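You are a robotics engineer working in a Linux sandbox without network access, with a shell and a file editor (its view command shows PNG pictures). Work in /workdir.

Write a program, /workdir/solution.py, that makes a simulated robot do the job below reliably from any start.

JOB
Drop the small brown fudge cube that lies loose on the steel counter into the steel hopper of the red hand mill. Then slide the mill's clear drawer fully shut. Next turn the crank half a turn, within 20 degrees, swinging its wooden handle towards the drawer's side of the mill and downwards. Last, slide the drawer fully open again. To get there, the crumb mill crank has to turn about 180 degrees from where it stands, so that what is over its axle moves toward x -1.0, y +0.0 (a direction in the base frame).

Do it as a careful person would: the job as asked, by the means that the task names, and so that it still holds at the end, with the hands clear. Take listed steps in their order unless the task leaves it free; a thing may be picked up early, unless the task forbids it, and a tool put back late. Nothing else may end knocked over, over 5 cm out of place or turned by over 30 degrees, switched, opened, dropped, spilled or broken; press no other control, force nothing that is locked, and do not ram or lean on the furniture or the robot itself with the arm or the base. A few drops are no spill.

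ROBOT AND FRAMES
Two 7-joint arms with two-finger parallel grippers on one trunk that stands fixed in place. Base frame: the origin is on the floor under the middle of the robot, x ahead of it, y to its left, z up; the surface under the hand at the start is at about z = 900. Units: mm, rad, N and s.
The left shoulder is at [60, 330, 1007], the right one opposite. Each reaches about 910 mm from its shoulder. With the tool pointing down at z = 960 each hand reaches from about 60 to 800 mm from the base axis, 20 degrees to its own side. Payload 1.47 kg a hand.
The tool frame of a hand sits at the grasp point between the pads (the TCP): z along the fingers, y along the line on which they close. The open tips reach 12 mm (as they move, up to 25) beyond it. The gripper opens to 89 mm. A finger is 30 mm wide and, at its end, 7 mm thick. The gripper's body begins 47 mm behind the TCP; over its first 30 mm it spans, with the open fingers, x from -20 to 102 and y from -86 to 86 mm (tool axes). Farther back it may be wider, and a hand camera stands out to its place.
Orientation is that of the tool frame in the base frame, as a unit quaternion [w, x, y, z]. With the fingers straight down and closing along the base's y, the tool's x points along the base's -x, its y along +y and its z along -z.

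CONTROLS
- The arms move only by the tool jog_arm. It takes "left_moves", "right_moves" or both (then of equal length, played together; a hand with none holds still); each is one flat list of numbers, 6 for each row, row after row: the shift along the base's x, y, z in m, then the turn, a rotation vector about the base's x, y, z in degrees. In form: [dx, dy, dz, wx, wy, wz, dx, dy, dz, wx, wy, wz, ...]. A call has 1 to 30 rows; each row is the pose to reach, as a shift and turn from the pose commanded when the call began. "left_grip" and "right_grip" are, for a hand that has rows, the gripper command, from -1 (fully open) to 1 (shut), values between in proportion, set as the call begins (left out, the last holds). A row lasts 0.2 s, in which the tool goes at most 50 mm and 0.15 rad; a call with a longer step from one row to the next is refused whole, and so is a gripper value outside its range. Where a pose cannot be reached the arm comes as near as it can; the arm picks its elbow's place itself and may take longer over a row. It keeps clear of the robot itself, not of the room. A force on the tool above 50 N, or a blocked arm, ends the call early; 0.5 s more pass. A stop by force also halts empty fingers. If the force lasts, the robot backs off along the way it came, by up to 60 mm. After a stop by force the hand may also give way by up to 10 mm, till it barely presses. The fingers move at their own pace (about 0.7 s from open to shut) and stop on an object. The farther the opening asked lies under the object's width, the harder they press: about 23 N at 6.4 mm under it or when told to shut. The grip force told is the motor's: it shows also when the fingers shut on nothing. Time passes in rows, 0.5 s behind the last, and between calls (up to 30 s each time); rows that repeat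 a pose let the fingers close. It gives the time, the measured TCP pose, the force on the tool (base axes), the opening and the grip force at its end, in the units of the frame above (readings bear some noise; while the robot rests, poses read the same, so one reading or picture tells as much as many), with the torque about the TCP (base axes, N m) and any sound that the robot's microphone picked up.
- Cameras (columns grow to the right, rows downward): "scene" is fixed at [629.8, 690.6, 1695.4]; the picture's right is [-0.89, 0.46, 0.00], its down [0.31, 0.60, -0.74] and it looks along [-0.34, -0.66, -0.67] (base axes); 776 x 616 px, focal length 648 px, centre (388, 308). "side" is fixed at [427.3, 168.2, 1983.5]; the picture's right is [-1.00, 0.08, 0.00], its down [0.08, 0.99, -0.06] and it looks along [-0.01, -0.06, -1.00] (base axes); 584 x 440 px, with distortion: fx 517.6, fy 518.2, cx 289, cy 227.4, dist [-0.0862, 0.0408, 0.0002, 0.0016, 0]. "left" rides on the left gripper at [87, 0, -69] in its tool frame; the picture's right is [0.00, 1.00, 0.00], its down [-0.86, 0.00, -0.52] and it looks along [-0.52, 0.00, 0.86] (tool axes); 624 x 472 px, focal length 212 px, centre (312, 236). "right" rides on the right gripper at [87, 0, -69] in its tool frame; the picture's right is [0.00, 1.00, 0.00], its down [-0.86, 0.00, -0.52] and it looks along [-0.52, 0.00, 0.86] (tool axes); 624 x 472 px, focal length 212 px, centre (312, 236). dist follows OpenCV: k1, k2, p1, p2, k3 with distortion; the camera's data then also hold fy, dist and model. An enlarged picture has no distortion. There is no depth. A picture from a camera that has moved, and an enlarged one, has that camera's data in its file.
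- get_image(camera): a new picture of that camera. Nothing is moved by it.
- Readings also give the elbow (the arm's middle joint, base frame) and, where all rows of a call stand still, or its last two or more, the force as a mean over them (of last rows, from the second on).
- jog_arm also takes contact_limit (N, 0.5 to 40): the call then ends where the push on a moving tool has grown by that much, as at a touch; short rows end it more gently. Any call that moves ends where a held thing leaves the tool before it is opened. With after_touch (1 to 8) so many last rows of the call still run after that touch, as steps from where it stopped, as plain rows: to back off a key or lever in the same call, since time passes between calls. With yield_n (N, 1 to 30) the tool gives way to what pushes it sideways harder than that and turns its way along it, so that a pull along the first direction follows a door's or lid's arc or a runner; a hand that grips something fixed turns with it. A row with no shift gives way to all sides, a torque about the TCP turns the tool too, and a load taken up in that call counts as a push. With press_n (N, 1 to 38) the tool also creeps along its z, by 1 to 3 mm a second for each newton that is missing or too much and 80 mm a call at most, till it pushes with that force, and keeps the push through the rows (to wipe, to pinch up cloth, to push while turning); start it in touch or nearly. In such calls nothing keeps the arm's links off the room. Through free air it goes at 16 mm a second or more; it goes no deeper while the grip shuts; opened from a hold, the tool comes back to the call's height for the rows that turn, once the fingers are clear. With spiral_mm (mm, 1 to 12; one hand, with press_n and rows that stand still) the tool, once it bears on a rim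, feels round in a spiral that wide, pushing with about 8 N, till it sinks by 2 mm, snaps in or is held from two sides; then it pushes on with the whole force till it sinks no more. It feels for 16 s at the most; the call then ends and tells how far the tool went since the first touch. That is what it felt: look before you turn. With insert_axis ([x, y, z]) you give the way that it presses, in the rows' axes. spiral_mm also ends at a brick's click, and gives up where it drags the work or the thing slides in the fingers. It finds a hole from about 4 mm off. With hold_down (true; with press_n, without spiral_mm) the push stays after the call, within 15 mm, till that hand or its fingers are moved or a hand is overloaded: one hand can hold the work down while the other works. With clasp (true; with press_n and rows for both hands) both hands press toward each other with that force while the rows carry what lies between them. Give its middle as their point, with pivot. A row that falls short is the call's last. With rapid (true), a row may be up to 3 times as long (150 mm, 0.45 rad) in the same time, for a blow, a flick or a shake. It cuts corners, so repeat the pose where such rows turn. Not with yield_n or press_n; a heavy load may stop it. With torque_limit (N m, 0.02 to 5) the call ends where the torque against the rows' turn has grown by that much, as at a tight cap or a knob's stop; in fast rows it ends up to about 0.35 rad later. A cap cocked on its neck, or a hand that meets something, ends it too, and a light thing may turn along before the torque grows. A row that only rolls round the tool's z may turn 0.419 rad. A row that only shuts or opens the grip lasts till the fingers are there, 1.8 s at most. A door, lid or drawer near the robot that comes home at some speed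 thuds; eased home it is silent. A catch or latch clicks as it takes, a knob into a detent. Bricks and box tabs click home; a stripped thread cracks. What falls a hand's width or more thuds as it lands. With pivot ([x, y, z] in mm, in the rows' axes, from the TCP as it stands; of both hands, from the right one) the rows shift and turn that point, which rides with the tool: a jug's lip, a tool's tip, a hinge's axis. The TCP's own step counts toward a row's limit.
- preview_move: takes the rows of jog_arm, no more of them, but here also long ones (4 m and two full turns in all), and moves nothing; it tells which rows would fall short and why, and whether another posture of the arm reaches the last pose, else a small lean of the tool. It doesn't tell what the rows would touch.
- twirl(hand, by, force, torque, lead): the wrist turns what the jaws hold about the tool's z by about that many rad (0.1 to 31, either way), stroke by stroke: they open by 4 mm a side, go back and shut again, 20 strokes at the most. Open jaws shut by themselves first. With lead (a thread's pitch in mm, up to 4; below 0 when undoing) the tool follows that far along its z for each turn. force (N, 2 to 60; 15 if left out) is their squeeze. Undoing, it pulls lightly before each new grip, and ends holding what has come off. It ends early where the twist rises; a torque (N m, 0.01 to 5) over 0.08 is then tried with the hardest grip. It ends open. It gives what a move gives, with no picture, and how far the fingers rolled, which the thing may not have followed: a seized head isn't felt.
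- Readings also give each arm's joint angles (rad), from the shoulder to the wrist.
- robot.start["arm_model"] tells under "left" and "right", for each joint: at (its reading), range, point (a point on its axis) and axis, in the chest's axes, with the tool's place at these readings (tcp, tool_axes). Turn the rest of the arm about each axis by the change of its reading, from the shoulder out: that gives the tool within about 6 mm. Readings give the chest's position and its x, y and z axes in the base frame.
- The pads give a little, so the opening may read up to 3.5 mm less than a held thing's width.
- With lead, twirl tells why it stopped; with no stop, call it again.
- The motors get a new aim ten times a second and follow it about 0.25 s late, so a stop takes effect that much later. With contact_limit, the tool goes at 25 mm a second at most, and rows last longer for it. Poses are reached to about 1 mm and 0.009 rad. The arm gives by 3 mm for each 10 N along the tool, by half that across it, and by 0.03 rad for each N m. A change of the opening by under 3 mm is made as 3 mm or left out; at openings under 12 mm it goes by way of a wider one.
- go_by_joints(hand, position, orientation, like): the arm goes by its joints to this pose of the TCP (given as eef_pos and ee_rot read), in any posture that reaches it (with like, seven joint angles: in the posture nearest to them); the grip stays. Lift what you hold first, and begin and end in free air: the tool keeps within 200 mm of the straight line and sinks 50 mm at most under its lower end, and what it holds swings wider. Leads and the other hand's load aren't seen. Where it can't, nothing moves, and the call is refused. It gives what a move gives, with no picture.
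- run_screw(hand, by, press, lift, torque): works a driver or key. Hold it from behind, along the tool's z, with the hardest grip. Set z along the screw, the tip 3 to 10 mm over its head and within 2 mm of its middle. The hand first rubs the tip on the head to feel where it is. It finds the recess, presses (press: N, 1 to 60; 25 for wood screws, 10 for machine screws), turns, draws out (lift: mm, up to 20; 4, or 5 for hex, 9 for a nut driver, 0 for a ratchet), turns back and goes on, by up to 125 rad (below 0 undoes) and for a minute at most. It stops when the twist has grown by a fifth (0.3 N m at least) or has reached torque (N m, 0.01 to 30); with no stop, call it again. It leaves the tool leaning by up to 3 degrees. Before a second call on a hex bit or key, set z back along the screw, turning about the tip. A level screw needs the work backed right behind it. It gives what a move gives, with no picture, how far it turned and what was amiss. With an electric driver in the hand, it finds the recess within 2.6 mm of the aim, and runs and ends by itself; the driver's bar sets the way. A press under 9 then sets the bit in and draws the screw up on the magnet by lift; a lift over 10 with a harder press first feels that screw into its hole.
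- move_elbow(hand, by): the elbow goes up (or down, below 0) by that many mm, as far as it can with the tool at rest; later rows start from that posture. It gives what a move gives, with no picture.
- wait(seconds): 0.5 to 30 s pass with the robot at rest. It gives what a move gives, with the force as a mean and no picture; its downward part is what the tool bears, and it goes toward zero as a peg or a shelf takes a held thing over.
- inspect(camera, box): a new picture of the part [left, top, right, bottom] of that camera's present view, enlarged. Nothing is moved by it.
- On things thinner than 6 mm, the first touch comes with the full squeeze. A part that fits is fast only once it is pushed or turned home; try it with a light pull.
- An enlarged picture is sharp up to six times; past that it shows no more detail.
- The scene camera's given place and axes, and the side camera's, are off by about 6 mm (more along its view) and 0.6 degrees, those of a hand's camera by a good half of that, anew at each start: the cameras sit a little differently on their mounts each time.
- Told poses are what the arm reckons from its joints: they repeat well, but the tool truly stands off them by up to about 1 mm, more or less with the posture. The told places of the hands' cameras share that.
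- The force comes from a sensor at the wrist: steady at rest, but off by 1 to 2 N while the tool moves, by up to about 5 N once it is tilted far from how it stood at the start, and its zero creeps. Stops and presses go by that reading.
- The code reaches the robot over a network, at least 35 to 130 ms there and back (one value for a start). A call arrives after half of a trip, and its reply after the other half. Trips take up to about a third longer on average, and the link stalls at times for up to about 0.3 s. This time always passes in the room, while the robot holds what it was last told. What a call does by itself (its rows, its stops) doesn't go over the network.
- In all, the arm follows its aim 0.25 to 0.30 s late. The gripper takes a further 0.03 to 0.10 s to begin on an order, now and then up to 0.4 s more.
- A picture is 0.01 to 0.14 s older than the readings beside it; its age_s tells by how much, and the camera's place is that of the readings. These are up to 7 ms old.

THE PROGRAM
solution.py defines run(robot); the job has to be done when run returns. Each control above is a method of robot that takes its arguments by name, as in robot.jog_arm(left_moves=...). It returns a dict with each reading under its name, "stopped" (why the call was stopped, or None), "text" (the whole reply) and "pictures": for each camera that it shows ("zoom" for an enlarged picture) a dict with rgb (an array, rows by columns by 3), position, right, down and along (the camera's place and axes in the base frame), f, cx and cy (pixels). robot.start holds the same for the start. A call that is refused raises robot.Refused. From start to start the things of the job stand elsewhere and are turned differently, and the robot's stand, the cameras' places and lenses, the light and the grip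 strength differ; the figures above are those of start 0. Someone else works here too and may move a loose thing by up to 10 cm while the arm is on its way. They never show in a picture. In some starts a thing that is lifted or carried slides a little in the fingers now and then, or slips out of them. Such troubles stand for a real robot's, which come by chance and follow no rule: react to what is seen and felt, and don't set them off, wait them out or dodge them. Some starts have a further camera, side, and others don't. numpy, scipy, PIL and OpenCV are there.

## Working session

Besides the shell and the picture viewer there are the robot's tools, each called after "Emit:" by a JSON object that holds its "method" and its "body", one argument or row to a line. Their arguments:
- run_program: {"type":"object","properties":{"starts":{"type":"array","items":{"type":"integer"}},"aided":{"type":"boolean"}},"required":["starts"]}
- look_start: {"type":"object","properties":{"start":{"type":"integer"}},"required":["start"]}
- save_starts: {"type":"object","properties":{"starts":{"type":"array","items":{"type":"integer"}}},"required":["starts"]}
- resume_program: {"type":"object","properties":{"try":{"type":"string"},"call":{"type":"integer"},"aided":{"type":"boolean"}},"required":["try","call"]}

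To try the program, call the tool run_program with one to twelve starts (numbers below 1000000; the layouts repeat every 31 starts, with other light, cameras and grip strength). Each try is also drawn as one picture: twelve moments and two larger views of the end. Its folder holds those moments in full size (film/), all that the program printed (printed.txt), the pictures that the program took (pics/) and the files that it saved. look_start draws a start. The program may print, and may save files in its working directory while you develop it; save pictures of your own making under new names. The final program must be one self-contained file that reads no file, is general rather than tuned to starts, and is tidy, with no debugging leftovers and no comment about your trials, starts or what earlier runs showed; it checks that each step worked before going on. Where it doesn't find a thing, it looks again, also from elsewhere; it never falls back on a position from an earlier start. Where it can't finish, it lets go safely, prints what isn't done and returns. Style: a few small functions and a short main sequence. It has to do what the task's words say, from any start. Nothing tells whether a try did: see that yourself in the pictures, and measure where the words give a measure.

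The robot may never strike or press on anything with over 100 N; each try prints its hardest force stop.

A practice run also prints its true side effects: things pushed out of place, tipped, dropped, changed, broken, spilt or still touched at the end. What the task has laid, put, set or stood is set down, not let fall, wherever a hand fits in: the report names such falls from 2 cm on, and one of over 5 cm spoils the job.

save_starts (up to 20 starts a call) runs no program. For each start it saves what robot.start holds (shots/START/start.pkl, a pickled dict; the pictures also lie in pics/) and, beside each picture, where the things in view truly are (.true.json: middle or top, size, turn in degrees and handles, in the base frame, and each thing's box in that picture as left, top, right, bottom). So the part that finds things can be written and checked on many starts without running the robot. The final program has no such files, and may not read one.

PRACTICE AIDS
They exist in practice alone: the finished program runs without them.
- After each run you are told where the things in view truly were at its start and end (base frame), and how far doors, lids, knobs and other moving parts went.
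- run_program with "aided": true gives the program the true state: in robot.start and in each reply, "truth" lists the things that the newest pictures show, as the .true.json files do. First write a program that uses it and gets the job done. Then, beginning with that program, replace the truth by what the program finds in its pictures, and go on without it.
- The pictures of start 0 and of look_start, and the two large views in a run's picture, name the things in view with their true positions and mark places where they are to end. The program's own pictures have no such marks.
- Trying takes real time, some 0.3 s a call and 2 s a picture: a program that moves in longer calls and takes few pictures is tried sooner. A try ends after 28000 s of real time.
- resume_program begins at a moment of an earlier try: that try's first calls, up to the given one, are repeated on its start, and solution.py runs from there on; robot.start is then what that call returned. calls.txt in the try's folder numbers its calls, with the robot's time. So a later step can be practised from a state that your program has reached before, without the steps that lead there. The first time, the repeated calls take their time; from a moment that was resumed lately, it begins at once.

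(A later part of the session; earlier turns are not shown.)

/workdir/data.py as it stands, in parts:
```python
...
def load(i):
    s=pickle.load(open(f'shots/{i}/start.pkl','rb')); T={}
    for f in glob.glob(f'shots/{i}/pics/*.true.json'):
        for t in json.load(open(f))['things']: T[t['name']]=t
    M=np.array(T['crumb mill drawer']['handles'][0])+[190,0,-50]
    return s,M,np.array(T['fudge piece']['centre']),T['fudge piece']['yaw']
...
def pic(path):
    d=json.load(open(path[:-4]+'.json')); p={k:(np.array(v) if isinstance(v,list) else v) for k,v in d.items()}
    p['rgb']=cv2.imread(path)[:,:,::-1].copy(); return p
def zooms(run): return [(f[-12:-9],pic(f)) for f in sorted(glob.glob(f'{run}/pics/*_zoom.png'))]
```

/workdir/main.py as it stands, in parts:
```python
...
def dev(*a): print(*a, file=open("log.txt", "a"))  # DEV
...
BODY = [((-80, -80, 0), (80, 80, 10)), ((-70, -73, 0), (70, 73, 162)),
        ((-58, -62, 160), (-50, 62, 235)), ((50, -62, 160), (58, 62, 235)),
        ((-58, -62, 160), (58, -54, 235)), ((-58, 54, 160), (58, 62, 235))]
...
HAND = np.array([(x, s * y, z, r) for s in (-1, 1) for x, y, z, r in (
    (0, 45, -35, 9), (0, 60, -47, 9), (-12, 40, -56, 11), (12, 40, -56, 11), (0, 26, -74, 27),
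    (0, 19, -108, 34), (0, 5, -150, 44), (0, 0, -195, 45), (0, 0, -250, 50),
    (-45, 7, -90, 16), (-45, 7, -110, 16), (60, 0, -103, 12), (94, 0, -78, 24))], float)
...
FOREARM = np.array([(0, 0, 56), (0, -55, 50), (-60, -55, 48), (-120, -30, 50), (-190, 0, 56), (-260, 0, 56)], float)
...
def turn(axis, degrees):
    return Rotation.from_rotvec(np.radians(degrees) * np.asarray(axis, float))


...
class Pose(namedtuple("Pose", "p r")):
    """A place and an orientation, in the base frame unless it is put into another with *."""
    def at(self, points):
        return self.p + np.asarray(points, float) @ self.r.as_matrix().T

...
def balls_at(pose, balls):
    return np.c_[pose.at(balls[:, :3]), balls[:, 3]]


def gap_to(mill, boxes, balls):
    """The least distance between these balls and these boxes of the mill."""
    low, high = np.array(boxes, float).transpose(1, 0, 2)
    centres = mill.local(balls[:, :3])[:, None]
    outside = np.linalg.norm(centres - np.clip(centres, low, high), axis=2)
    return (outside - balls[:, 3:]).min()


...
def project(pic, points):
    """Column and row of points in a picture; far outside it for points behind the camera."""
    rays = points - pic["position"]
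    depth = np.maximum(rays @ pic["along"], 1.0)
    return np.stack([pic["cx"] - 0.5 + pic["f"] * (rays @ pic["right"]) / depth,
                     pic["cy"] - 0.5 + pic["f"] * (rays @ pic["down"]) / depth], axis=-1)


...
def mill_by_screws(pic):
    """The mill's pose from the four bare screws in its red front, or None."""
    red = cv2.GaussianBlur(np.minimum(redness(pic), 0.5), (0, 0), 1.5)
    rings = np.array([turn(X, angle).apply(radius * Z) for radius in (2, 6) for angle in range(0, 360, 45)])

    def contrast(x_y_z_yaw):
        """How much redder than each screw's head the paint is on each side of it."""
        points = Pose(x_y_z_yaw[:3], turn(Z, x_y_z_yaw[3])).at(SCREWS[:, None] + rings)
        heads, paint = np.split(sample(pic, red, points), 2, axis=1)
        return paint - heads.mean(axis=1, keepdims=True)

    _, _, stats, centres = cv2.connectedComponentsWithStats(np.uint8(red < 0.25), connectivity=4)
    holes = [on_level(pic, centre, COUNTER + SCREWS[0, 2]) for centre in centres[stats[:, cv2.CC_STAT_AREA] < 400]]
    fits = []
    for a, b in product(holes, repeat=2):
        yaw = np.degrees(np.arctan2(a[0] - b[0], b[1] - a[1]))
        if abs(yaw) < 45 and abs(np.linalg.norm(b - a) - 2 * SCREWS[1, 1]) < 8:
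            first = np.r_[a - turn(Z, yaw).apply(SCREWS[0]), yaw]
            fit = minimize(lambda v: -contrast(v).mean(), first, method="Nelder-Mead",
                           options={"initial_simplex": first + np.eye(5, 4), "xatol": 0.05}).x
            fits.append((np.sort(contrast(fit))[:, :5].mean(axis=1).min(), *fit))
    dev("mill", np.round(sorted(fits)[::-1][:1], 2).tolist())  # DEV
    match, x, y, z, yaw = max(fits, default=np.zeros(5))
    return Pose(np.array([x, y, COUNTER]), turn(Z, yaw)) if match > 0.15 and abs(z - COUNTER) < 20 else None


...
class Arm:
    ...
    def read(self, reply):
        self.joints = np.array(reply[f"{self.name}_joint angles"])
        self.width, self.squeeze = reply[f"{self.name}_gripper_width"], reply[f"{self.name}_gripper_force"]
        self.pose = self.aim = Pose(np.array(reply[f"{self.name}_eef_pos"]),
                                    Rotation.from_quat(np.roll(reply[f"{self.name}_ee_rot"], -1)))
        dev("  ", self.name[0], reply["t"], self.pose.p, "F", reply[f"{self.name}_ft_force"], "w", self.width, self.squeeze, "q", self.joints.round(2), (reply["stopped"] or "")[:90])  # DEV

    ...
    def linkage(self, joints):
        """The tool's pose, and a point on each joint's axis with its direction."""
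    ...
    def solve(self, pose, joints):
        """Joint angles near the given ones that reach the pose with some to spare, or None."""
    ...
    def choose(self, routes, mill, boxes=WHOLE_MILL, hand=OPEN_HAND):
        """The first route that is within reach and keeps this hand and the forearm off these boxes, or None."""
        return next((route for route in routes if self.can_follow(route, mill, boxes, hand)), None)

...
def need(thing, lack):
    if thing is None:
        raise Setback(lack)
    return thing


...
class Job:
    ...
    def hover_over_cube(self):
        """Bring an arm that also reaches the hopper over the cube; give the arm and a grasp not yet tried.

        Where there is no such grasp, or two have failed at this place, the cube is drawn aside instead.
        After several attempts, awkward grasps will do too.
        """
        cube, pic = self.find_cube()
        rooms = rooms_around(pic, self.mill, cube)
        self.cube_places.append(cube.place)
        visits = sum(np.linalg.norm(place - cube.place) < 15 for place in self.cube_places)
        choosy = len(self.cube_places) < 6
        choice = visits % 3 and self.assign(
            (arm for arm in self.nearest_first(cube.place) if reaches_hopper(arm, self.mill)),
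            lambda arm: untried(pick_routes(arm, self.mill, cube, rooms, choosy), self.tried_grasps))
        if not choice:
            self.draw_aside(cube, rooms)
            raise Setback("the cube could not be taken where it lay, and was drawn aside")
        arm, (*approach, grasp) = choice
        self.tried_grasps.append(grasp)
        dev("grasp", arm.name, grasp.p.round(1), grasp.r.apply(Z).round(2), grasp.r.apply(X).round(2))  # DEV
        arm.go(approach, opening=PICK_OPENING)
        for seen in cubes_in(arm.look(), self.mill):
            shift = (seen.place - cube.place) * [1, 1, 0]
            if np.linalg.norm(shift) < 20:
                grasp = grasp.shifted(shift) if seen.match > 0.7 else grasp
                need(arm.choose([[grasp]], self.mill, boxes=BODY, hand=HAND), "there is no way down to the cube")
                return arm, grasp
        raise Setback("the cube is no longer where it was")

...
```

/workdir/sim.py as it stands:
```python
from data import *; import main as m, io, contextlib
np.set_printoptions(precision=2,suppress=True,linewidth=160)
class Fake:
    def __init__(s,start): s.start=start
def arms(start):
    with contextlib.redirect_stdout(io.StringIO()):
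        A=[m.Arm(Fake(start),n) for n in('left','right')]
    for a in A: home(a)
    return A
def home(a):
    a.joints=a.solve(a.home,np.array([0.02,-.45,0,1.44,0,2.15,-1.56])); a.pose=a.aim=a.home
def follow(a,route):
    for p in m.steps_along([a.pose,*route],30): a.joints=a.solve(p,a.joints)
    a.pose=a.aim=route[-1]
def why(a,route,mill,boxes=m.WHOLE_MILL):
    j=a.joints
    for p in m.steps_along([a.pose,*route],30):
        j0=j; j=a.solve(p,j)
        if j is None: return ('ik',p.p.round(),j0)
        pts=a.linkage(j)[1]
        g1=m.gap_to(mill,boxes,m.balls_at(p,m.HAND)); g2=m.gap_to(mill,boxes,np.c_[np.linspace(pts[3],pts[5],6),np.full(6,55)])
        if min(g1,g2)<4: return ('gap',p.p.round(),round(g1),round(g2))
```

View /workdir/v/a.png

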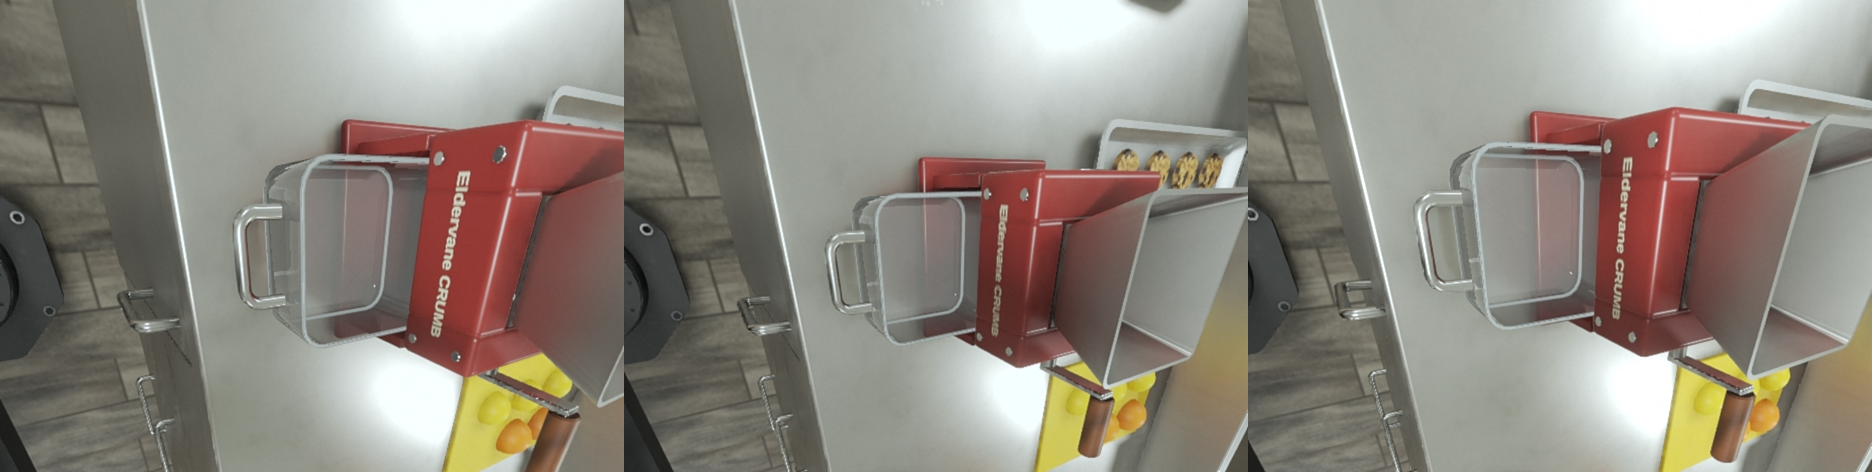

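```bash
cd /workdir && cat data.py; cat > t33.py <<'E'
from sim import *; import sys,glob,time,types
src=open('main.py').read()
def variant(a,b):
    mod=types.ModuleType('v'); exec(src.replace(a,b),mod.__dict__); mod.out=[]; mod.dev=lambda *x: mod.out.append(x); return mod
A=variant('xxx','xxx'); B=variant('SCREWS[1, 1]) < 8','SCREWS[1, 1]) < 15')
for d in sys.argv[1:]:
    for n,P in zooms('runs/'+d):
        if P['along'][2]>-.95 and P['position'][0]<340:
            r=[]
            for V in (A,B):
                t=time.time(); V.mill_by_screws(P); r.append((V.out[-1][1],round(time.time()-t,1)))
            print(d,n,*r)
E
python t33.py 042_start996 043_start1154
```

```text
import pickle, json, glob, numpy as np
def load(i):
    s=pickle.load(open(f'shots/{i}/start.pkl','rb')); T={}
    for f in glob.glob(f'shots/{i}/pics/*.true.json'):
        for t in json.load(open(f))['things']: T[t['name']]=t
    M=np.array(T['crumb mill drawer']['handles'][0])+[190,0,-50]
    return s,M,np.array(T['fudge piece']['centre']),T['fudge piece']['yaw']
import cv2, os
def pic(path):
    d=json.load(open(path[:-4]+'.json')); p={k:(np.array(v) if isinstance(v,list) else v) for k,v in d.items()}
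    p['rgb']=cv2.imread(path)[:,:,::-1].copy(); return p
def zooms(run): return [(f[-12:-9],pic(f)) for f in sorted(glob.glob(f'{run}/pics/*_zoom.png'))]
042_start996 005 ([[-0.06, 541.98, 138.32, 897.55, 21.95]], 0.0) ([[0.3, 579.54, 112.52, 888.84, 0.42]], 0.1)
042_start996 013 ([[0.17, 579.45, 111.63, 887.22, 0.18]], 0.0) ([[0.17, 579.45, 111.63, 887.22, 0.18]], 0.1)
042_start996 017 ([[0.22, 578.52, 112.45, 887.61, 0.3]], 0.0) ([[0.22, 578.52, 112.45, 887.61, 0.3]], 0.0)
042_start996 041 ([[-0.0, 584.75, 104.47, 890.29, -7.14]], 0.1) ([[0.35, 579.41, 113.06, 888.39, 0.49]], 0.1)
042_start996 049 ([[0.22, 578.76, 112.89, 886.94, 0.37]], 0.1) ([[0.22, 578.76, 112.89, 886.94, 0.37]], 0.1)
042_start996 065 ([[-0.16, 537.26, 139.79, 903.02, 20.23]], 0.0) ([[0.33, 579.08, 113.49, 888.47, 0.5]], 0.1)
042_start996 073 ([[0.28, 579.24, 113.42, 886.84, 0.48]], 0.0) ([[0.28, 579.24, 113.42, 886.84, 0.48]], 0.1)
042_start996 090 ([[-0.13, 551.25, 134.23, 889.58, 22.08]], 0.0) ([[-0.0, 596.47, 82.49, 890.25, -22.46]], 0.1)
042_start996 097 ([[0.27, 579.59, 113.15, 886.32, 0.28]], 0.1) ([[0.27, 579.59, 113.15, 886.32, 0.28]], 0.1)
```

```bash
cd /workdir && cat > t33.py <<'E'
from sim import *; import sys,glob,time,types
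from multiprocessing import Pool
src=open('main.py').read()
def variant(a,b):
    mod=types.ModuleType('v'); exec(src.replace(a,b),mod.__dict__); mod.out=[]; mod.dev=lambda *x: mod.out.append(x); return mod
A=variant('xxx','xxx'); B=variant('SCREWS[1, 1]) < 8','SCREWS[1, 1]) < 18')
def job(d):
    M=load(int(d.split('start')[1])%31)[1]; out=[]
    for f in sorted(glob.glob(d+'/pics/*_zoom.json')):
        p=np.array(json.load(open(f))['position'])-M
        if -310<p[0]<-225 and -25<p[1]<60 and 280<p[2]<390:
            P=pic(f[:-5]+'.png'); r=[]
            for V in (A,B):
                V.mill_by_screws(P); o=V.out[-1][1]; r.append(np.array(o[0])-[0,*M,0] if o else np.zeros(5))
            out.append((f,p[2],*r))
    return out
ds=[d for d in sorted(glob.glob('runs/0[34]*_start*'))]
R=sum(Pool(4).map(job,ds),[])
print(len(R))
for f,h,a,b in R:
    if a[0]<0.2 or b[0]<.2 or abs(a-b).max()>1: print(f[5:],round(h),a,b)
b=np.array([r[3] for r in R if r[3][0]>.15]); print(b.std(0),b.min(0),b.max(0))
E
python t33.py
```

```text
402
042_start996/pics/005_zoom.json 300 [ -0.06 -38.02  18.32  -2.45  21.95] [  0.3   -0.46  -7.48 -11.16   0.42]
042_start996/pics/013_zoom.json 371 [  0.17  -0.55  -8.37 -12.78   0.18] [  0.17  -0.55  -8.37 -12.78   0.18]
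042_start996/pics/041_zoom.json 301 [ -0.     4.75 -15.53  -9.71  -7.14] [  0.35  -0.59  -6.94 -11.61   0.49]
042_start996/pics/065_zoom.json 300 [ -0.16 -42.74  19.79   3.02  20.23] [  0.33  -0.92  -6.51 -11.53   0.5 ]
042_start996/pics/090_zoom.json 300 [ -0.13 -28.75  14.23 -10.42  22.08] [ -0.    16.47 -37.51  -9.75 -22.46]
[0.02 2.53 3.27 3.87 0.4 ] [  0.17  -7.04  -8.37 -13.06  -1.16] [0.38 6.21 9.39 7.28 1.05]
```

```bash
cd /workdir && sed -i 's/2 \* SCREWS\[1, 1\]) < 8:/2 * SCREWS[1, 1]) < 15:/; s/abs(z - COUNTER) < 20 else/abs(z - COUNTER) < 25 else/' main.py && diff main.py main_v24.py; cp main.py main_v25.py; grep -v '# DEV' main.py > solution.py; awk 'length>118' solution.py; python -c "import solution"; python -m pyflakes solution.py 2>&1 | head; grep -n "dev(\|DEV" solution.py; sed -n 1,22p solution.py; ls runs | grep -c "start31[0-3][0-9]$"
```

```text
213c213
<         if abs(yaw) < 45 and abs(np.linalg.norm(b - a) - 2 * SCREWS[1, 1]) < 15:
---
>         if abs(yaw) < 45 and abs(np.linalg.norm(b - a) - 2 * SCREWS[1, 1]) < 8:
220c220
<     return Pose(np.array([x, y, COUNTER]), turn(Z, yaw)) if match > 0.15 and abs(z - COUNTER) < 25 else None
---
>     return Pose(np.array([x, y, COUNTER]), turn(Z, yaw)) if match > 0.15 and abs(z - COUNTER) < 20 else None
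python3.13: No module named pyflakes
"""Drop the fudge cube into the hand mill, shut the drawer, crank half a turn, open the drawer.

Lengths are in mm and angles in degrees, but for joint angles (rad). The mill's frame stands on
the counter under the hopper, with the drawer on its -x side and the crank on its -y side.
"""
from collections import namedtuple
from itertools import cycle, product

import cv2
import numpy as np
from scipy.ndimage import map_coordinates
from scipy.optimize import minimize
from scipy.spatial.transform import Rotation

X, Y, Z = np.eye(3)
COUNTER = 900.0
TRAVEL_HEIGHT = COUNTER + 290
HOVER = 85
HOME_JOINTS = [0, -0.4, 0, 1.4, 0, 2.2, -1.57]
TRIES = 15

# The mill, in its own frame. Boxes are (lowest corner, highest corner).
0
```

Emit:
{"method": "run_program", "body": {
  "starts": [3100,3101,3102,3103,3104,3105,3106,3107,3108,3109,3110]
}}

```text
start 3100: the program ran to its end; ended at 136 s after 59 calls; force stops 0; side effects: none; picture: runs/044_start3100/film.png
truly, at the start (base frame, mm): fudge piece middle [360.0, 363.0, 908.0], turned 171.0 degrees; crumb mill hopper top [530.0, 120.0, 1065.0], turned -90.0 degrees; crumb mill drawer middle [426.0, 120.0, 939.0], slid to 90.0 (shut 0.0, open 90.0); crumb mill crank middle [530.0, 107.0, 1036.0], turned to 0.0 degrees (shut 0.0, open 360.0); juice beaker middle [428.0, -250.0, 937.0], turned -180.0 degrees; citrus press lever middle [665.0, -440.0, 1280.0], turned to 80.0 degrees (shut 80.0, open 0.0); citrus press middle [590.0, -440.0, 1007.0], turned -90.0 degrees; crumb mill middle [530.0, 120.0, 1017.0], turned -90.0 degrees
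truly, at the end (base frame, mm): fudge piece middle [550.0, 120.0, 1070.0], turned 156.0 degrees; crumb mill hopper top [530.0, 120.0, 1065.0], turned -90.0 degrees; crumb mill drawer middle [426.0, 120.0, 939.0], slid to 90.0 (shut 0.0, open 90.0); crumb mill crank middle [531.0, 107.0, 1024.0], turned to 185.7 degrees (shut 0.0, open 360.0); citrus press lever middle [665.0, -440.0, 1280.0], turned to 80.0 degrees (shut 80.0, open 0.0); juice beaker middle [428.0, -250.0, 937.0], turned -180.0 degrees; induction plate heat dial middle [489.0, 440.0, 937.0], turned to 210.0 degrees (shut 210.0, open 0.0); crumb mill middle [530.0, 120.0, 1017.0], turned -90.0 degrees
truly, parts that move: crumb mill drawer slides from 0 (shut) to 90 (open) mm: 90 at the start, -0 to 90 on the way, 90 at the end; crumb mill crank turns from 0 (shut) to 360 (open) degrees: 0 at the start, 0 to 185.7 on the way, 185.7 at the end; citrus press lever turns from 80 (shut) to 0 (open) degrees: 80 at the start, 80 to 80 on the way, 80 at the end; induction plate heat dial turns from 210 (shut) to 0 (open) degrees: 210 at the start, 210 to 210 on the way, 210 at the end; sugar cupboard door turns from 0 (shut) to 110 (open) degrees: 0 at the start, 0 to 0 on the way, 0 at the end; whisk drawer slides from 0 (shut) to 595 (open) mm: 0 at the start, 0 to 0 on the way, 0 at the end
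Done.

start 3101: the program ran to its end; ended at 338 s after 172 calls; force stops 0; side effects: none; picture: runs/044_start3101/film.png
truly, at the start (base frame, mm): fudge piece middle [386.0, 200.0, 908.0], turned -116.0 degrees; crumb mill hopper top [580.0, 20.0, 1065.0], turned -90.0 degrees; crumb mill drawer middle [476.0, 20.0, 939.0], slid to 90.0 (shut 0.0, open 90.0); crumb mill crank middle [580.0, 6.0, 1036.0], turned to 0.0 degrees (shut 0.0, open 360.0); crumb mill middle [580.0, 20.0, 1017.0], turned -90.0 degrees
truly, at the end (base frame, mm): fudge piece middle [600.0, 5.0, 1073.0], turned 129.0 degrees; crumb mill hopper top [580.0, 20.0, 1065.0], turned -90.0 degrees; crumb mill drawer middle [476.0, 20.0, 939.0], slid to 90.0 (shut 0.0, open 90.0); crumb mill crank middle [580.0, 6.0, 1024.0], turned to 179.0 degrees (shut 0.0, open 360.0); juice beaker middle [478.0, -350.0, 937.0], turned 180.0 degrees; induction plate heat dial middle [539.0, 340.0, 937.0], turned to 210.0 degrees (shut 210.0, open 0.0)
truly, parts that move: crumb mill drawer slides from 0 (shut) to 90 (open) mm: 90 at the start, -0 to 90 on the way, 90 at the end; crumb mill crank turns from 0 (shut) to 360 (open) degrees: 0 at the start, 0 to 179 on the way, 179 at the end; induction plate heat dial turns from 210 (shut) to 0 (open) degrees: 210 at the start, 210 to 210 on the way, 210 at the end; sugar cupboard door turns from 0 (shut) to 110 (open) degrees: 0 at the start, 0 to 0 on the way, 0 at the end; citrus press lever turns from 80 (shut) to 0 (open) degrees: 80 at the start, 80 to 80 on the way, 80 at the end; whisk drawer slides from 0 (shut) to 595 (open) mm: 0 at the start, 0 to 0 on the way, 0 at the end
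feed_hopper: there is no way down to the cube
feed_hopper: the fingers missed the cube
feed_hopper: the left arm was stopped on its way
feed_hopper: the left arm was stopped on its way
feed_hopper: the cube could not be taken where it lay, and was drawn aside
feed_hopper: the cube could not be taken where it lay, and was drawn aside
Done.

start 3102: the program ran to its end; ended at 217 s after 105 calls; force stops 0; side effects: none; picture: runs/044_start3102/film.png
truly, at the start (base frame, mm): fudge piece middle [507.0, 70.0, 908.0], turned 50.0 degrees; crumb mill hopper top [480.0, -80.0, 1065.0], turned -90.0 degrees; crumb mill drawer middle [376.0, -80.0, 939.0], slid to 90.0 (shut 0.0, open 90.0); crumb mill crank middle [480.0, -93.0, 1036.0], turned to 0.0 degrees (shut 0.0, open 360.0); induction plate heat dial middle [439.0, 240.0, 937.0], turned to 210.0 degrees (shut 210.0, open 0.0); induction plate middle [615.0, 320.0, 932.0], turned -90.0 degrees; crumb mill middle [480.0, -80.0, 1017.0], turned -90.0 degrees
truly, at the end (base frame, mm): fudge piece middle [467.0, -92.0, 1070.0], turned 90.0 degrees; crumb mill hopper top [480.0, -80.0, 1065.0], turned -90.0 degrees; crumb mill drawer middle [376.0, -80.0, 939.0], slid to 90.0 (shut 0.0, open 90.0); crumb mill crank middle [480.0, -93.0, 1024.0], turned to 184.3 degrees (shut 0.0, open 360.0); juice beaker middle [378.0, -450.0, 937.0], turned -180.0 degrees; induction plate heat dial middle [439.0, 240.0, 937.0], turned to 210.0 degrees (shut 210.0, open 0.0); crumb mill middle [480.0, -80.0, 1017.0], turned -90.0 degrees; citrus press lever middle [615.0, -640.0, 1280.0], turned to 80.0 degrees (shut 80.0, open 0.0)
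truly, parts that move: crumb mill drawer slides from 0 (shut) to 90 (open) mm: 90 at the start, -0 to 90 on the way, 90 at the end; crumb mill crank turns from 0 (shut) to 360 (open) degrees: 0 at the start, 0 to 184.3 on the way, 184.3 at the end; induction plate heat dial turns from 210 (shut) to 0 (open) degrees: 210 at the start, 210 to 210 on the way, 210 at the end; citrus press lever turns from 80 (shut) to 0 (open) degrees: 80 at the start, 80 to 80 on the way, 80 at the end
feed_hopper: there is no way down to the cube
feed_hopper: there is no way down to the cube
feed_hopper: the cube could not be taken where it lay, and was drawn aside
Done.

start 3103: the program ran to its end; ended at 139 s after 61 calls; force stops 0; side effects: none; picture: runs/044_start3103/film.png
truly, at the start (base frame, mm): fudge piece middle [376.0, 173.0, 908.0], turned -34.0 degrees; crumb mill hopper top [530.0, 70.0, 1065.0], turned -90.0 degrees; crumb mill drawer middle [426.0, 70.0, 939.0], slid to 90.0 (shut 0.0, open 90.0); crumb mill crank middle [530.0, 56.0, 1036.0], turned to 0.0 degrees (shut 0.0, open 360.0); crumb mill middle [530.0, 70.0, 1017.0], turned -90.0 degrees
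truly, at the end (base frame, mm): fudge piece middle [507.0, 76.0, 1069.0], turned 0.0 degrees; crumb mill hopper top [530.0, 70.0, 1065.0], turned -90.0 degrees; crumb mill drawer middle [426.0, 70.0, 939.0], slid to 90.0 (shut 0.0, open 90.0); crumb mill crank middle [530.0, 56.0, 1024.0], turned to 180.9 degrees (shut 0.0, open 360.0); juice beaker middle [428.0, -300.0, 937.0], turned 180.0 degrees; citrus press lever middle [665.0, -490.0, 1280.0], turned to 80.0 degrees (shut 80.0, open 0.0); induction plate heat dial middle [489.0, 390.0, 937.0], turned to 210.0 degrees (shut 210.0, open 0.0)
truly, parts that move: crumb mill drawer slides from 0 (shut) to 90 (open) mm: 90 at the start, -0 to 90 on the way, 90 at the end; crumb mill crank turns from 0 (shut) to 360 (open) degrees: 0 at the start, 0 to 180.9 on the way, 180.9 at the end; induction plate heat dial turns from 210 (shut) to 0 (open) degrees: 210 at the start, 210 to 210 on the way, 210 at the end; citrus press lever turns from 80 (shut) to 0 (open) degrees: 80 at the start, 80 to 80 on the way, 80 at the end; sugar cupboard door turns from 0 (shut) to 110 (open) degrees: 0 at the start, 0 to 0 on the way, 0 at the end; whisk drawer slides from 0 (shut) to 595 (open) mm: 0 at the start, 0 to 0 on the way, 0 at the end
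Done.

start 3104: the program ran to its end; ended at 132 s after 59 calls; force stops 0; side effects: none; picture: runs/044_start3104/film.png
truly, at the start (base frame, mm): fudge piece middle [492.0, 460.0, 908.0], turned 126.0 degrees; crumb mill hopper top [580.0, 120.0, 1065.0], turned -90.0 degrees; crumb mill drawer middle [476.0, 120.0, 939.0], slid to 90.0 (shut 0.0, open 90.0); crumb mill crank middle [580.0, 106.0, 1036.0], turned to 0.0 degrees (shut 0.0, open 360.0)
truly, at the end (base frame, mm): fudge piece middle [603.0, 110.0, 1069.0], turned 180.0 degrees; crumb mill hopper top [580.0, 120.0, 1065.0], turned -90.0 degrees; crumb mill drawer middle [476.0, 120.0, 939.0], slid to 90.0 (shut 0.0, open 90.0); crumb mill crank middle [580.0, 106.0, 1024.0], turned to 180.3 degrees (shut 0.0, open 360.0); juice beaker middle [478.0, -250.0, 937.0], turned 180.0 degrees; citrus press lever middle [715.0, -440.0, 1280.0], turned to 80.0 degrees (shut 80.0, open 0.0); induction plate heat dial middle [539.0, 440.0, 937.0], turned to 210.0 degrees (shut 210.0, open 0.0)
truly, parts that move: crumb mill drawer slides from 0 (shut) to 90 (open) mm: 90 at the start, -0 to 90 on the way, 90 at the end; crumb mill crank turns from 0 (shut) to 360 (open) degrees: 0 at the start, 0 to 180.3 on the way, 180.3 at the end; induction plate heat dial turns from 210 (shut) to 0 (open) degrees: 210 at the start, 210 to 210 on the way, 210 at the end; citrus press lever turns from 80 (shut) to 0 (open) degrees: 80 at the start, 80 to 80 on the way, 80 at the end; whisk drawer slides from 0 (shut) to 595 (open) mm: 0 at the start, 0 to 0 on the way, 0 at the end
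Done.

start 3105: the program ran to its end; ended at 140 s after 61 calls; force stops 0; side effects: none; picture: runs/044_start3105/film.png
truly, at the start (base frame, mm): fudge piece middle [726.0, 283.0, 908.0], turned -24.0 degrees; crumb mill drawer middle [476.0, 120.0, 939.0], slid to 90.0 (shut 0.0, open 90.0); crumb mill crank middle [580.0, 107.0, 1036.0], turned to 0.0 degrees (shut 0.0, open 360.0)
truly, at the end (base frame, mm): fudge piece middle [566.0, 129.0, 1070.0], turned 0.0 degrees; crumb mill hopper top [580.0, 120.0, 1065.0], turned -90.0 degrees; crumb mill drawer middle [476.0, 120.0, 939.0], slid to 90.0 (shut 0.0, open 90.0); crumb mill crank middle [580.0, 107.0, 1024.0], turned to 179.2 degrees (shut 0.0, open 360.0); juice beaker middle [478.0, -250.0, 937.0], turned -180.0 degrees; citrus press lever middle [715.0, -440.0, 1280.0], turned to 80.0 degrees (shut 80.0, open 0.0); induction plate heat dial middle [539.0, 440.0, 937.0], turned to 210.0 degrees (shut 210.0, open 0.0)
truly, parts that move: crumb mill drawer slides from 0 (shut) to 90 (open) mm: 90 at the start, -0 to 90 on the way, 90 at the end; crumb mill crank turns from 0 (shut) to 360 (open) degrees: 0 at the start, 0 to 179.2 on the way, 179.2 at the end; induction plate heat dial turns from 210 (shut) to 0 (open) degrees: 210 at the start, 210 to 210 on the way, 210 at the end; citrus press lever turns from 80 (shut) to 0 (open) degrees: 80 at the start, 80 to 80 on the way, 80 at the end; whisk drawer slides from 0 (shut) to 595 (open) mm: 0 at the start, 0 to 0 on the way, 0 at the end
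Done.

start 3106: the program ran to its end; ended at 135 s after 59 calls; force stops 0; side effects: none; picture: runs/044_start3106/film.png
truly, at the start (base frame, mm): fudge piece middle [390.0, 505.0, 908.0], turned -137.0 degrees; crumb mill hopper top [580.0, 120.0, 1065.0], turned -90.0 degrees; crumb mill drawer middle [476.0, 120.0, 939.0], slid to 90.0 (shut 0.0, open 90.0); crumb mill crank middle [580.0, 107.0, 1036.0], turned to 0.0 degrees (shut 0.0, open 360.0); juice beaker middle [478.0, -250.0, 937.0], turned -180.0 degrees; citrus press lever middle [715.0, -440.0, 1280.0], turned to 80.0 degrees (shut 80.0, open 0.0)
truly, at the end (base frame, mm): fudge piece middle [602.0, 117.0, 1069.0], turned 176.0 degrees; crumb mill hopper top [580.0, 120.0, 1065.0], turned -90.0 degrees; crumb mill drawer middle [476.0, 120.0, 939.0], slid to 90.0 (shut 0.0, open 90.0); crumb mill crank middle [580.0, 107.0, 1024.0], turned to 183.0 degrees (shut 0.0, open 360.0); juice beaker middle [478.0, -250.0, 937.0], turned -180.0 degrees; citrus press lever middle [715.0, -440.0, 1280.0], turned to 80.0 degrees (shut 80.0, open 0.0); induction plate heat dial middle [539.0, 440.0, 937.0], turned to 210.0 degrees (shut 210.0, open 0.0)
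truly, parts that move: crumb mill drawer slides from 0 (shut) to 90 (open) mm: 90 at the start, -0 to 90 on the way, 90 at the end; crumb mill crank turns from 0 (shut) to 360 (open) degrees: 0 at the start, 0 to 183 on the way, 183 at the end; citrus press lever turns from 80 (shut) to 0 (open) degrees: 80 at the start, 80 to 80 on the way, 80 at the end; induction plate heat dial turns from 210 (shut) to 0 (open) degrees: 210 at the start, 210 to 210 on the way, 210 at the end; whisk drawer slides from 0 (shut) to 595 (open) mm: 0 at the start, 0 to 0 on the way, 0 at the end
Done.

start 3107: the program ran to its end; ended at 203 s after 95 calls; force stops 0; side effects: none; picture: runs/044_start3107/film.png
truly, at the start (base frame, mm): fudge piece middle [735.0, -100.0, 908.0], turned 87.0 degrees; crumb mill hopper top [730.0, -230.0, 1065.0], turned -90.0 degrees; crumb mill drawer middle [626.0, -230.0, 939.0], slid to 90.0 (shut 0.0, open 90.0); crumb mill crank middle [730.0, -244.0, 1036.0], turned to 0.0 degrees (shut 0.0, open 360.0); saucepan lid middle [716.0, 592.0, 1015.0], turned -80.0 degrees
truly, at the end (base frame, mm): fudge piece middle [717.0, -237.0, 1070.0], turned 90.0 degrees; crumb mill hopper top [730.0, -230.0, 1065.0], turned -90.0 degrees; crumb mill drawer middle [626.0, -230.0, 939.0], slid to 90.0 (shut 0.0, open 90.0); crumb mill crank middle [730.0, -244.0, 1024.0], turned to 182.8 degrees (shut 0.0, open 360.0)
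truly, parts that move: crumb mill drawer slides from 0 (shut) to 90 (open) mm: 90 at the start, -0 to 90 on the way, 90 at the end; crumb mill crank turns from 0 (shut) to 360 (open) degrees: 0 at the start, 0 to 182.8 on the way, 182.8 at the end; induction plate heat dial turns from 210 (shut) to 0 (open) degrees: 210 at the start, 210 to 210 on the way, 210 at the end; whisk drawer slides from 0 (shut) to 595 (open) mm: 0 at the start, 0 to 0 on the way, 0 at the end
feed_hopper: the fingers missed the cube
feed_hopper: the cube could not be taken where it lay, and was drawn aside
Done.

start 3108: the program ran to its end; ended at 134 s after 59 calls; force stops 0; side effects: none; picture: runs/044_start3108/film.png
truly, at the start (base frame, mm): fudge piece middle [438.0, 277.0, 908.0], turned -72.0 degrees; crumb mill hopper top [580.0, 120.0, 1065.0], turned -90.0 degrees; crumb mill drawer middle [476.0, 120.0, 939.0], slid to 90.0 (shut 0.0, open 90.0); crumb mill crank middle [580.0, 106.0, 1036.0], turned to 0.0 degrees (shut 0.0, open 360.0)
truly, at the end (base frame, mm): fudge piece middle [567.0, 119.0, 1070.0], turned -90.0 degrees; crumb mill hopper top [580.0, 120.0, 1065.0], turned -90.0 degrees; crumb mill drawer middle [476.0, 120.0, 939.0], slid to 90.0 (shut 0.0, open 90.0); crumb mill crank middle [580.0, 106.0, 1024.0], turned to 181.8 degrees (shut 0.0, open 360.0); juice beaker middle [478.0, -250.0, 937.0], turned 180.0 degrees; citrus press lever middle [715.0, -440.0, 1280.0], turned to 80.0 degrees (shut 80.0, open 0.0); induction plate heat dial middle [539.0, 440.0, 937.0], turned to 210.0 degrees (shut 210.0, open 0.0)
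truly, parts that move: crumb mill drawer slides from 0 (shut) to 90 (open) mm: 90 at the start, -0 to 90 on the way, 90 at the end; crumb mill crank turns from 0 (shut) to 360 (open) degrees: 0 at the start, 0 to 181.8 on the way, 181.8 at the end; induction plate heat dial turns from 210 (shut) to 0 (open) degrees: 210 at the start, 210 to 210 on the way, 210 at the end; citrus press lever turns from 80 (shut) to 0 (open) degrees: 80 at the start, 80 to 80 on the way, 80 at the end; sugar cupboard door turns from 0 (shut) to 110 (open) degrees: 0 at the start, 0 to 0 on the way, 0 at the end; whisk drawer slides from 0 (shut) to 595 (open) mm: 0 at the start, 0 to 0 on the way, 0 at the end
Done.

start 3109: the program ran to its end; ended at 175 s after 85 calls; force stops 0; side effects: none; picture: runs/044_start3109/film.png
truly, at the start (base frame, mm): fudge piece middle [411.0, 168.0, 908.0], turned -156.0 degrees; crumb mill hopper top [530.0, 70.0, 1065.0], turned -90.0 degrees; crumb mill drawer middle [426.0, 70.0, 939.0], slid to 90.0 (shut 0.0, open 90.0); crumb mill crank middle [530.0, 57.0, 1036.0], turned to 0.0 degrees (shut 0.0, open 360.0); crumb mill middle [530.0, 70.0, 1017.0], turned -90.0 degrees
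truly, at the end (base frame, mm): fudge piece middle [516.0, 69.0, 1070.0], turned 180.0 degrees; crumb mill hopper top [530.0, 70.0, 1065.0], turned -90.0 degrees; crumb mill drawer middle [426.0, 70.0, 939.0], slid to 90.0 (shut 0.0, open 90.0); crumb mill crank middle [530.0, 57.0, 1024.0], turned to 179.9 degrees (shut 0.0, open 360.0); juice beaker middle [428.0, -300.0, 937.0], turned -180.0 degrees; citrus press lever middle [665.0, -490.0, 1280.0], turned to 80.0 degrees (shut 80.0, open 0.0); induction plate heat dial middle [489.0, 390.0, 937.0], turned to 210.0 degrees (shut 210.0, open 0.0)
truly, parts that move: crumb mill drawer slides from 0 (shut) to 90 (open) mm: 90 at the start, -0 to 90 on the way, 90 at the end; crumb mill crank turns from 0 (shut) to 360 (open) degrees: 0 at the start, 0 to 179.9 on the way, 179.9 at the end; induction plate heat dial turns from 210 (shut) to 0 (open) degrees: 210 at the start, 210 to 210 on the way, 210 at the end; citrus press lever turns from 80 (shut) to 0 (open) degrees: 80 at the start, 80 to 80 on the way, 80 at the end; sugar cupboard door turns from 0 (shut) to 110 (open) degrees: 0 at the start, 0 to 0 on the way, 0 at the end; whisk drawer slides from 0 (shut) to 595 (open) mm: 0 at the start, 0 to 0 on the way, 0 at the end
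feed_hopper: the fingers missed the cube
Done.

start 3110: the program ran to its end; ended at 143 s after 59 calls; force stops 0; side effects: none; picture: runs/044_start3110/film.png
truly, at the start (base frame, mm): fudge piece middle [495.0, 504.0, 908.0], turned 117.0 degrees; crumb mill hopper top [580.0, 120.0, 1065.0], turned -90.0 degrees; crumb mill drawer middle [476.0, 120.0, 939.0], slid to 90.0 (shut 0.0, open 90.0); crumb mill crank middle [580.0, 107.0, 1036.0], turned to 0.0 degrees (shut 0.0, open 360.0); juice beaker middle [478.0, -250.0, 937.0], turned -180.0 degrees; citrus press lever middle [715.0, -440.0, 1280.0], turned to 80.0 degrees (shut 80.0, open 0.0)
truly, at the end (base frame, mm): fudge piece middle [567.0, 95.0, 1070.0], turned 180.0 degrees; crumb mill hopper top [580.0, 120.0, 1065.0], turned -90.0 degrees; crumb mill drawer middle [476.0, 120.0, 939.0], slid to 90.0 (shut 0.0, open 90.0); crumb mill crank middle [580.0, 107.0, 1024.0], turned to 182.7 degrees (shut 0.0, open 360.0); juice beaker middle [478.0, -250.0, 937.0], turned -180.0 degrees; citrus press lever middle [715.0, -440.0, 1280.0], turned to 80.0 degrees (shut 80.0, open 0.0); induction plate heat dial middle [539.0, 440.0, 937.0], turned to 210.0 degrees (shut 210.0, open 0.0)
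truly, parts that move: crumb mill drawer slides from 0 (shut) to 90 (open) mm: 90 at the start, -0 to 90 on the way, 90 at the end; crumb mill crank turns from 0 (shut) to 360 (open) degrees: 0 at the start, 0 to 182.7 on the way, 182.7 at the end; citrus press lever turns from 80 (shut) to 0 (open) degrees: 80 at the start, 80 to 80 on the way, 80 at the end; induction plate heat dial turns from 210 (shut) to 0 (open) degrees: 210 at the start, 210 to 210 on the way, 210 at the end; whisk drawer slides from 0 (shut) to 595 (open) mm: 0 at the start, 0 to 0 on the way, 0 at the end
Done.
```

```bash
cd /workdir && python - <<'E'
s=open('main.py').read()
a='''                need(arm.choose([[grasp]], self.mill, boxes=BODY'''
b='''                j = arm.solve(grasp, arm.joints); dev("down", shift.round(1), None if j is None else j.round(2), round(gap_to(self.mill, BODY, balls_at(grasp, HAND)), 1), round(gap_to(self.mill, BODY, balls_at(arm.pose, HAND)), 1), (grasp.at(HAND[:, :3])[:, 2] - HAND[:, 3]).min().round(), arm.ranges.round(2).tolist())  # DEV
'''
assert s.count(a)==1
open('main.py','w').write(s.replace(a,b+a))
E
cp main.py solution.py
```

```text
(no output)
```

Emit:
{"method": "run_program", "body": {
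  "starts": [3102,3101]
}}

```text
start 3102: the program ran to its end; ended at 323 s after 164 calls; force stops 0; side effects: none; picture: runs/045_start3102/film.png
truly, at the start (base frame, mm): fudge piece middle [507.0, 70.0, 908.0], turned 50.0 degrees; crumb mill hopper top [480.0, -80.0, 1065.0], turned -90.0 degrees; crumb mill drawer middle [376.0, -80.0, 939.0], slid to 90.0 (shut 0.0, open 90.0); crumb mill crank middle [480.0, -93.0, 1036.0], turned to 0.0 degrees (shut 0.0, open 360.0); induction plate heat dial middle [439.0, 240.0, 937.0], turned to 210.0 degrees (shut 210.0, open 0.0); induction plate middle [615.0, 320.0, 932.0], turned -90.0 degrees; crumb mill middle [480.0, -80.0, 1017.0], turned -90.0 degrees
truly, at the end (base frame, mm): fudge piece middle [466.0, -82.0, 1070.0], turned 90.0 degrees; crumb mill hopper top [480.0, -80.0, 1065.0], turned -90.0 degrees; crumb mill drawer middle [376.0, -80.0, 939.0], slid to 90.0 (shut 0.0, open 90.0); crumb mill crank middle [480.0, -93.0, 1024.0], turned to 181.1 degrees (shut 0.0, open 360.0); juice beaker middle [378.0, -450.0, 937.0], turned -180.0 degrees; induction plate heat dial middle [439.0, 240.0, 937.0], turned to 210.0 degrees (shut 210.0, open 0.0); crumb mill middle [480.0, -80.0, 1017.0], turned -90.0 degrees; citrus press lever middle [615.0, -640.0, 1280.0], turned to 80.0 degrees (shut 80.0, open 0.0)
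truly, parts that move: crumb mill drawer slides from 0 (shut) to 90 (open) mm: 90 at the start, -0 to 90 on the way, 90 at the end; crumb mill crank turns from 0 (shut) to 360 (open) degrees: 0 at the start, 0 to 181.1 on the way, 181.1 at the end; induction plate heat dial turns from 210 (shut) to 0 (open) degrees: 210 at the start, 210 to 210 on the way, 210 at the end; citrus press lever turns from 80 (shut) to 0 (open) degrees: 80 at the start, 80 to 80 on the way, 80 at the end; sugar cupboard door turns from 0 (shut) to 110 (open) degrees: 0 at the start, 0 to 0 on the way, 0 at the end
feed_hopper: there is no way down to the cube
feed_hopper: there is no way down to the cube
feed_hopper: the cube could not be taken where it lay, and was drawn aside
feed_hopper: there is no way down to the cube
feed_hopper: there is no way down to the cube
feed_hopper: the cube could not be taken where it lay, and was drawn aside
feed_hopper: there is no way down to the cube
Done.

start 3101: the program ran to its end; ended at 130 s after 59 calls; force stops 0; side effects: none; picture: runs/045_start3101/film.png
truly, at the start (base frame, mm): fudge piece middle [386.0, 200.0, 908.0], turned -116.0 degrees; crumb mill hopper top [580.0, 20.0, 1065.0], turned -90.0 degrees; crumb mill drawer middle [476.0, 20.0, 939.0], slid to 90.0 (shut 0.0, open 90.0); crumb mill crank middle [580.0, 6.0, 1036.0], turned to 0.0 degrees (shut 0.0, open 360.0); crumb mill middle [580.0, 20.0, 1017.0], turned -90.0 degrees
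truly, at the end (base frame, mm): fudge piece middle [601.0, 26.0, 1073.0], turned -25.0 degrees; crumb mill hopper top [580.0, 20.0, 1065.0], turned -90.0 degrees; crumb mill drawer middle [476.0, 20.0, 939.0], slid to 90.0 (shut 0.0, open 90.0); crumb mill crank middle [580.0, 6.0, 1024.0], turned to 182.6 degrees (shut 0.0, open 360.0); juice beaker middle [478.0, -350.0, 937.0], turned 180.0 degrees; induction plate heat dial middle [539.0, 340.0, 937.0], turned to 210.0 degrees (shut 210.0, open 0.0)
truly, parts that move: crumb mill drawer slides from 0 (shut) to 90 (open) mm: 90 at the start, -0 to 90 on the way, 90 at the end; crumb mill crank turns from 0 (shut) to 360 (open) degrees: 0 at the start, 0 to 182.6 on the way, 182.6 at the end; induction plate heat dial turns from 210 (shut) to 0 (open) degrees: 210 at the start, 210 to 210 on the way, 210 at the end; sugar cupboard door turns from 0 (shut) to 110 (open) degrees: 0 at the start, 0 to 0 on the way, 0 at the end; citrus press lever turns from 80 (shut) to 0 (open) degrees: 80 at the start, 80 to 80 on the way, 80 at the end; whisk drawer slides from 0 (shut) to 595 (open) mm: 0 at the start, 0 to 0 on the way, 0 at the end
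Done.
```

```bash
cd /workdir && grep -B3 "^down" runs/045_start3102/log.txt | grep -v cubes | cut -c1-230
```

```text
grasp left [509.9  74.3 928.7] [ 0.13 -0.12 -0.98] [ 0.73 -0.66  0.17]
   l 22.0 [ 499.6   84.  1013.4] F [0.0, 0.5, 0.1] w 37.5 0.0 q [ 0.31 -0.04  0.18  2.    0.06  1.02 -0.27] 
down [-7.7 -0.6  0. ] [ 0.32  0.07  0.19  2.13  0.04  0.78 -0.24] 11.1 34.0 954.0 [[-3.05, 3.05], [-2.02, 2.06], [-3.05, 3.05], [-0.05, 3.16], [-3.05, 3.05], [-1.66, 3.11], [-3.05, 3.05]]
--
grasp left [510.3  73.8 926.5] [-0. -0. -1.] [ 0.67  0.74 -0.  ]
   l 46.5 [ 511.2   73.4 1012.6] F [0.1, 0.0, 0.0] w 37.5 0.0 q [ 0.54  0.14 -0.02  1.74  0.01  1.26  1.35] 
down [-6.2 -9.5  0. ] [ 0.55  0.2  -0.01  1.92  0.    1.03  1.37] 22.8 37.4 952.0 [[-3.05, 3.05], [-2.02, 2.06], [-3.05, 3.05], [-0.05, 3.16], [-3.05, 3.05], [-1.66, 3.11], [-3.05, 3.05]]
--
grasp left [476.3  92.6 926.5] [-0.  0. -1.] [ 0.74 -0.67 -0.  ]
   l 104.8 [ 476.5   91.9 1012.5] F [0.1, 0.2, 0.4] w 38.1 0.0 q [ 0.32  0.01  0.2   1.9  -0.    1.24 -0.21] 
down [-7.1 -1.6  0. ] [ 0.33  0.06  0.21  2.1  -0.01  0.99 -0.19] 16.4 25.3 952.0 [[-3.05, 3.05], [-2.02, 2.06], [-3.05, 3.05], [-0.05, 3.16], [-3.05, 3.05], [-1.66, 3.11], [-3.05, 3.05]]
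--
grasp left [476.1  92.6 926.5] [-0. -0. -1.] [ 0.67  0.74 -0.  ]
   l 127.6 [ 476.2   92.9 1011.8] F [0.1, 0.4, -0.1] w 38.1 0.0 q [ 0.38  0.    0.13  1.91 -0.    1.23  1.36] 
down [ -6.6 -10.4   0. ] [ 0.4   0.07  0.15  2.08 -0.01  0.99  1.39] 41.5 57.4 952.0 [[-3.05, 3.05], [-2.02, 2.06], [-3.05, 3.05], [-0.05, 3.16], [-3.05, 3.05], [-1.66, 3.11], [-3.05, 3.05]]
--
grasp left [404.8 135.2 928.7] [ 0.12  0.13 -0.98] [0.66 0.73 0.17]
   l 186.9 [ 395.1  124.6 1012.3] F [-0.5, 0.4, 0.2] w 38.1 0.2 q [-0.14 -0.4   0.68  2.23  0.09  1.19  1.32] 
down [-6.4 -9.9  0. ] [-0.17 -0.3   0.76  2.4   0.04  0.94  1.38] 74.7 82.4 954.0 [[-3.05, 3.05], [-2.02, 2.06], [-3.05, 3.05], [-0.05, 3.16], [-3.05, 3.05], [-1.66, 3.11], [-3.05, 3.05]]
--
grasp left [409.8 132.3 936.1] [-0.37  0.1  -0.93] [-0.61 -0.77  0.16]
   l 208.0 [ 441.7  123.6 1015.6] F [0.0, -0.1, -0.2] w 38.1 0.0 q [ 0.26  0.18  0.22  1.65  0.04  1.69 -1.8 ] 
down [0.8 0.3 0. ] [ 0.26  0.12  0.22  1.96  0.06  1.44 -1.81] 46.2 43.1 944.0 [[-3.05, 3.05], [-2.02, 2.06], [-3.05, 3.05], [-0.05, 3.16], [-3.05, 3.05], [-1.66, 3.11], [-3.05, 3.05]]
```

```bash
cd /workdir && sed -n '/^grasp left \[404.8/,/!!/p' runs/045_start3102/log.txt | cut -c1-200; grep "^mill" runs/045_start3102/log.txt | head -3; cat > t34.py <<'E'
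from sim import *
m.dev=lambda *a:None
L,R=arms(load(2)[0])
mill=m.Pose(np.array([480,-80,900.]),m.turn(m.Z,0))
for q,q2 in (([-0.14,-0.4,0.68,2.23,0.09,1.19,1.32],[-0.17,-0.3,0.76,2.4,0.04,0.94,1.38]),([0.38,0.,0.13,1.91,-0.,1.23,1.36],[0.4,0.07,0.15,2.08,-0.01,0.99,1.39])):
  for j in (q,q2):
    tool,points,axes=L.linkage(np.array(j))
    fore=np.c_[points[5]+m.FOREARM[:,:2]@axes[4:6],m.FOREARM[:,2]]
    print(tool.p,m.gap_to(mill,m.BODY,fore),m.gap_to(mill,m.BODY,m.balls_at(tool,m.HAND)))
E
python t34.py
```

```text
grasp left [404.8 135.2 928.7] [ 0.12  0.13 -0.98] [0.66 0.73 0.17]
   l 186.9 [ 395.1  124.6 1012.3] F [-0.5, 0.4, 0.2] w 38.1 0.2 q [-0.14 -0.4   0.68  2.23  0.09  1.19  1.32] 
cubes [(0.91, [399.0, 126.0, 908.0], 48, 22)]
down [-6.4 -9.9  0. ] [-0.17 -0.3   0.76  2.4   0.04  0.94  1.38] 74.7 82.4 954.0 [[-3.05, 3.05], [-2.02, 2.06], [-3.05, 3.05], [-0.05, 3.16], [-3.05, 3.05], [-1.66, 3.11], [-3.05, 3.05]]
!! feed_hopper: there is no way down to the cube
mill [[0.29, 479.24, -85.36, 899.92, 0.01]]
mill [[0.34, 478.56, -85.59, 899.99, 0.01]]
mill [[0.35, 478.97, -85.96, 899.72, 0.06]]
[ 395.13  123.81 1012.28] 1.683528524225693 76.24361190631845
[397.64 126.74 927.44] -4.393599657231164 70.09848301930313
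[ 476.82   96.61 1012.3 ] 37.10657616638031 55.04943918365473
[468.26  80.6  926.54] -15.312586020164424 33.816006234711224
```

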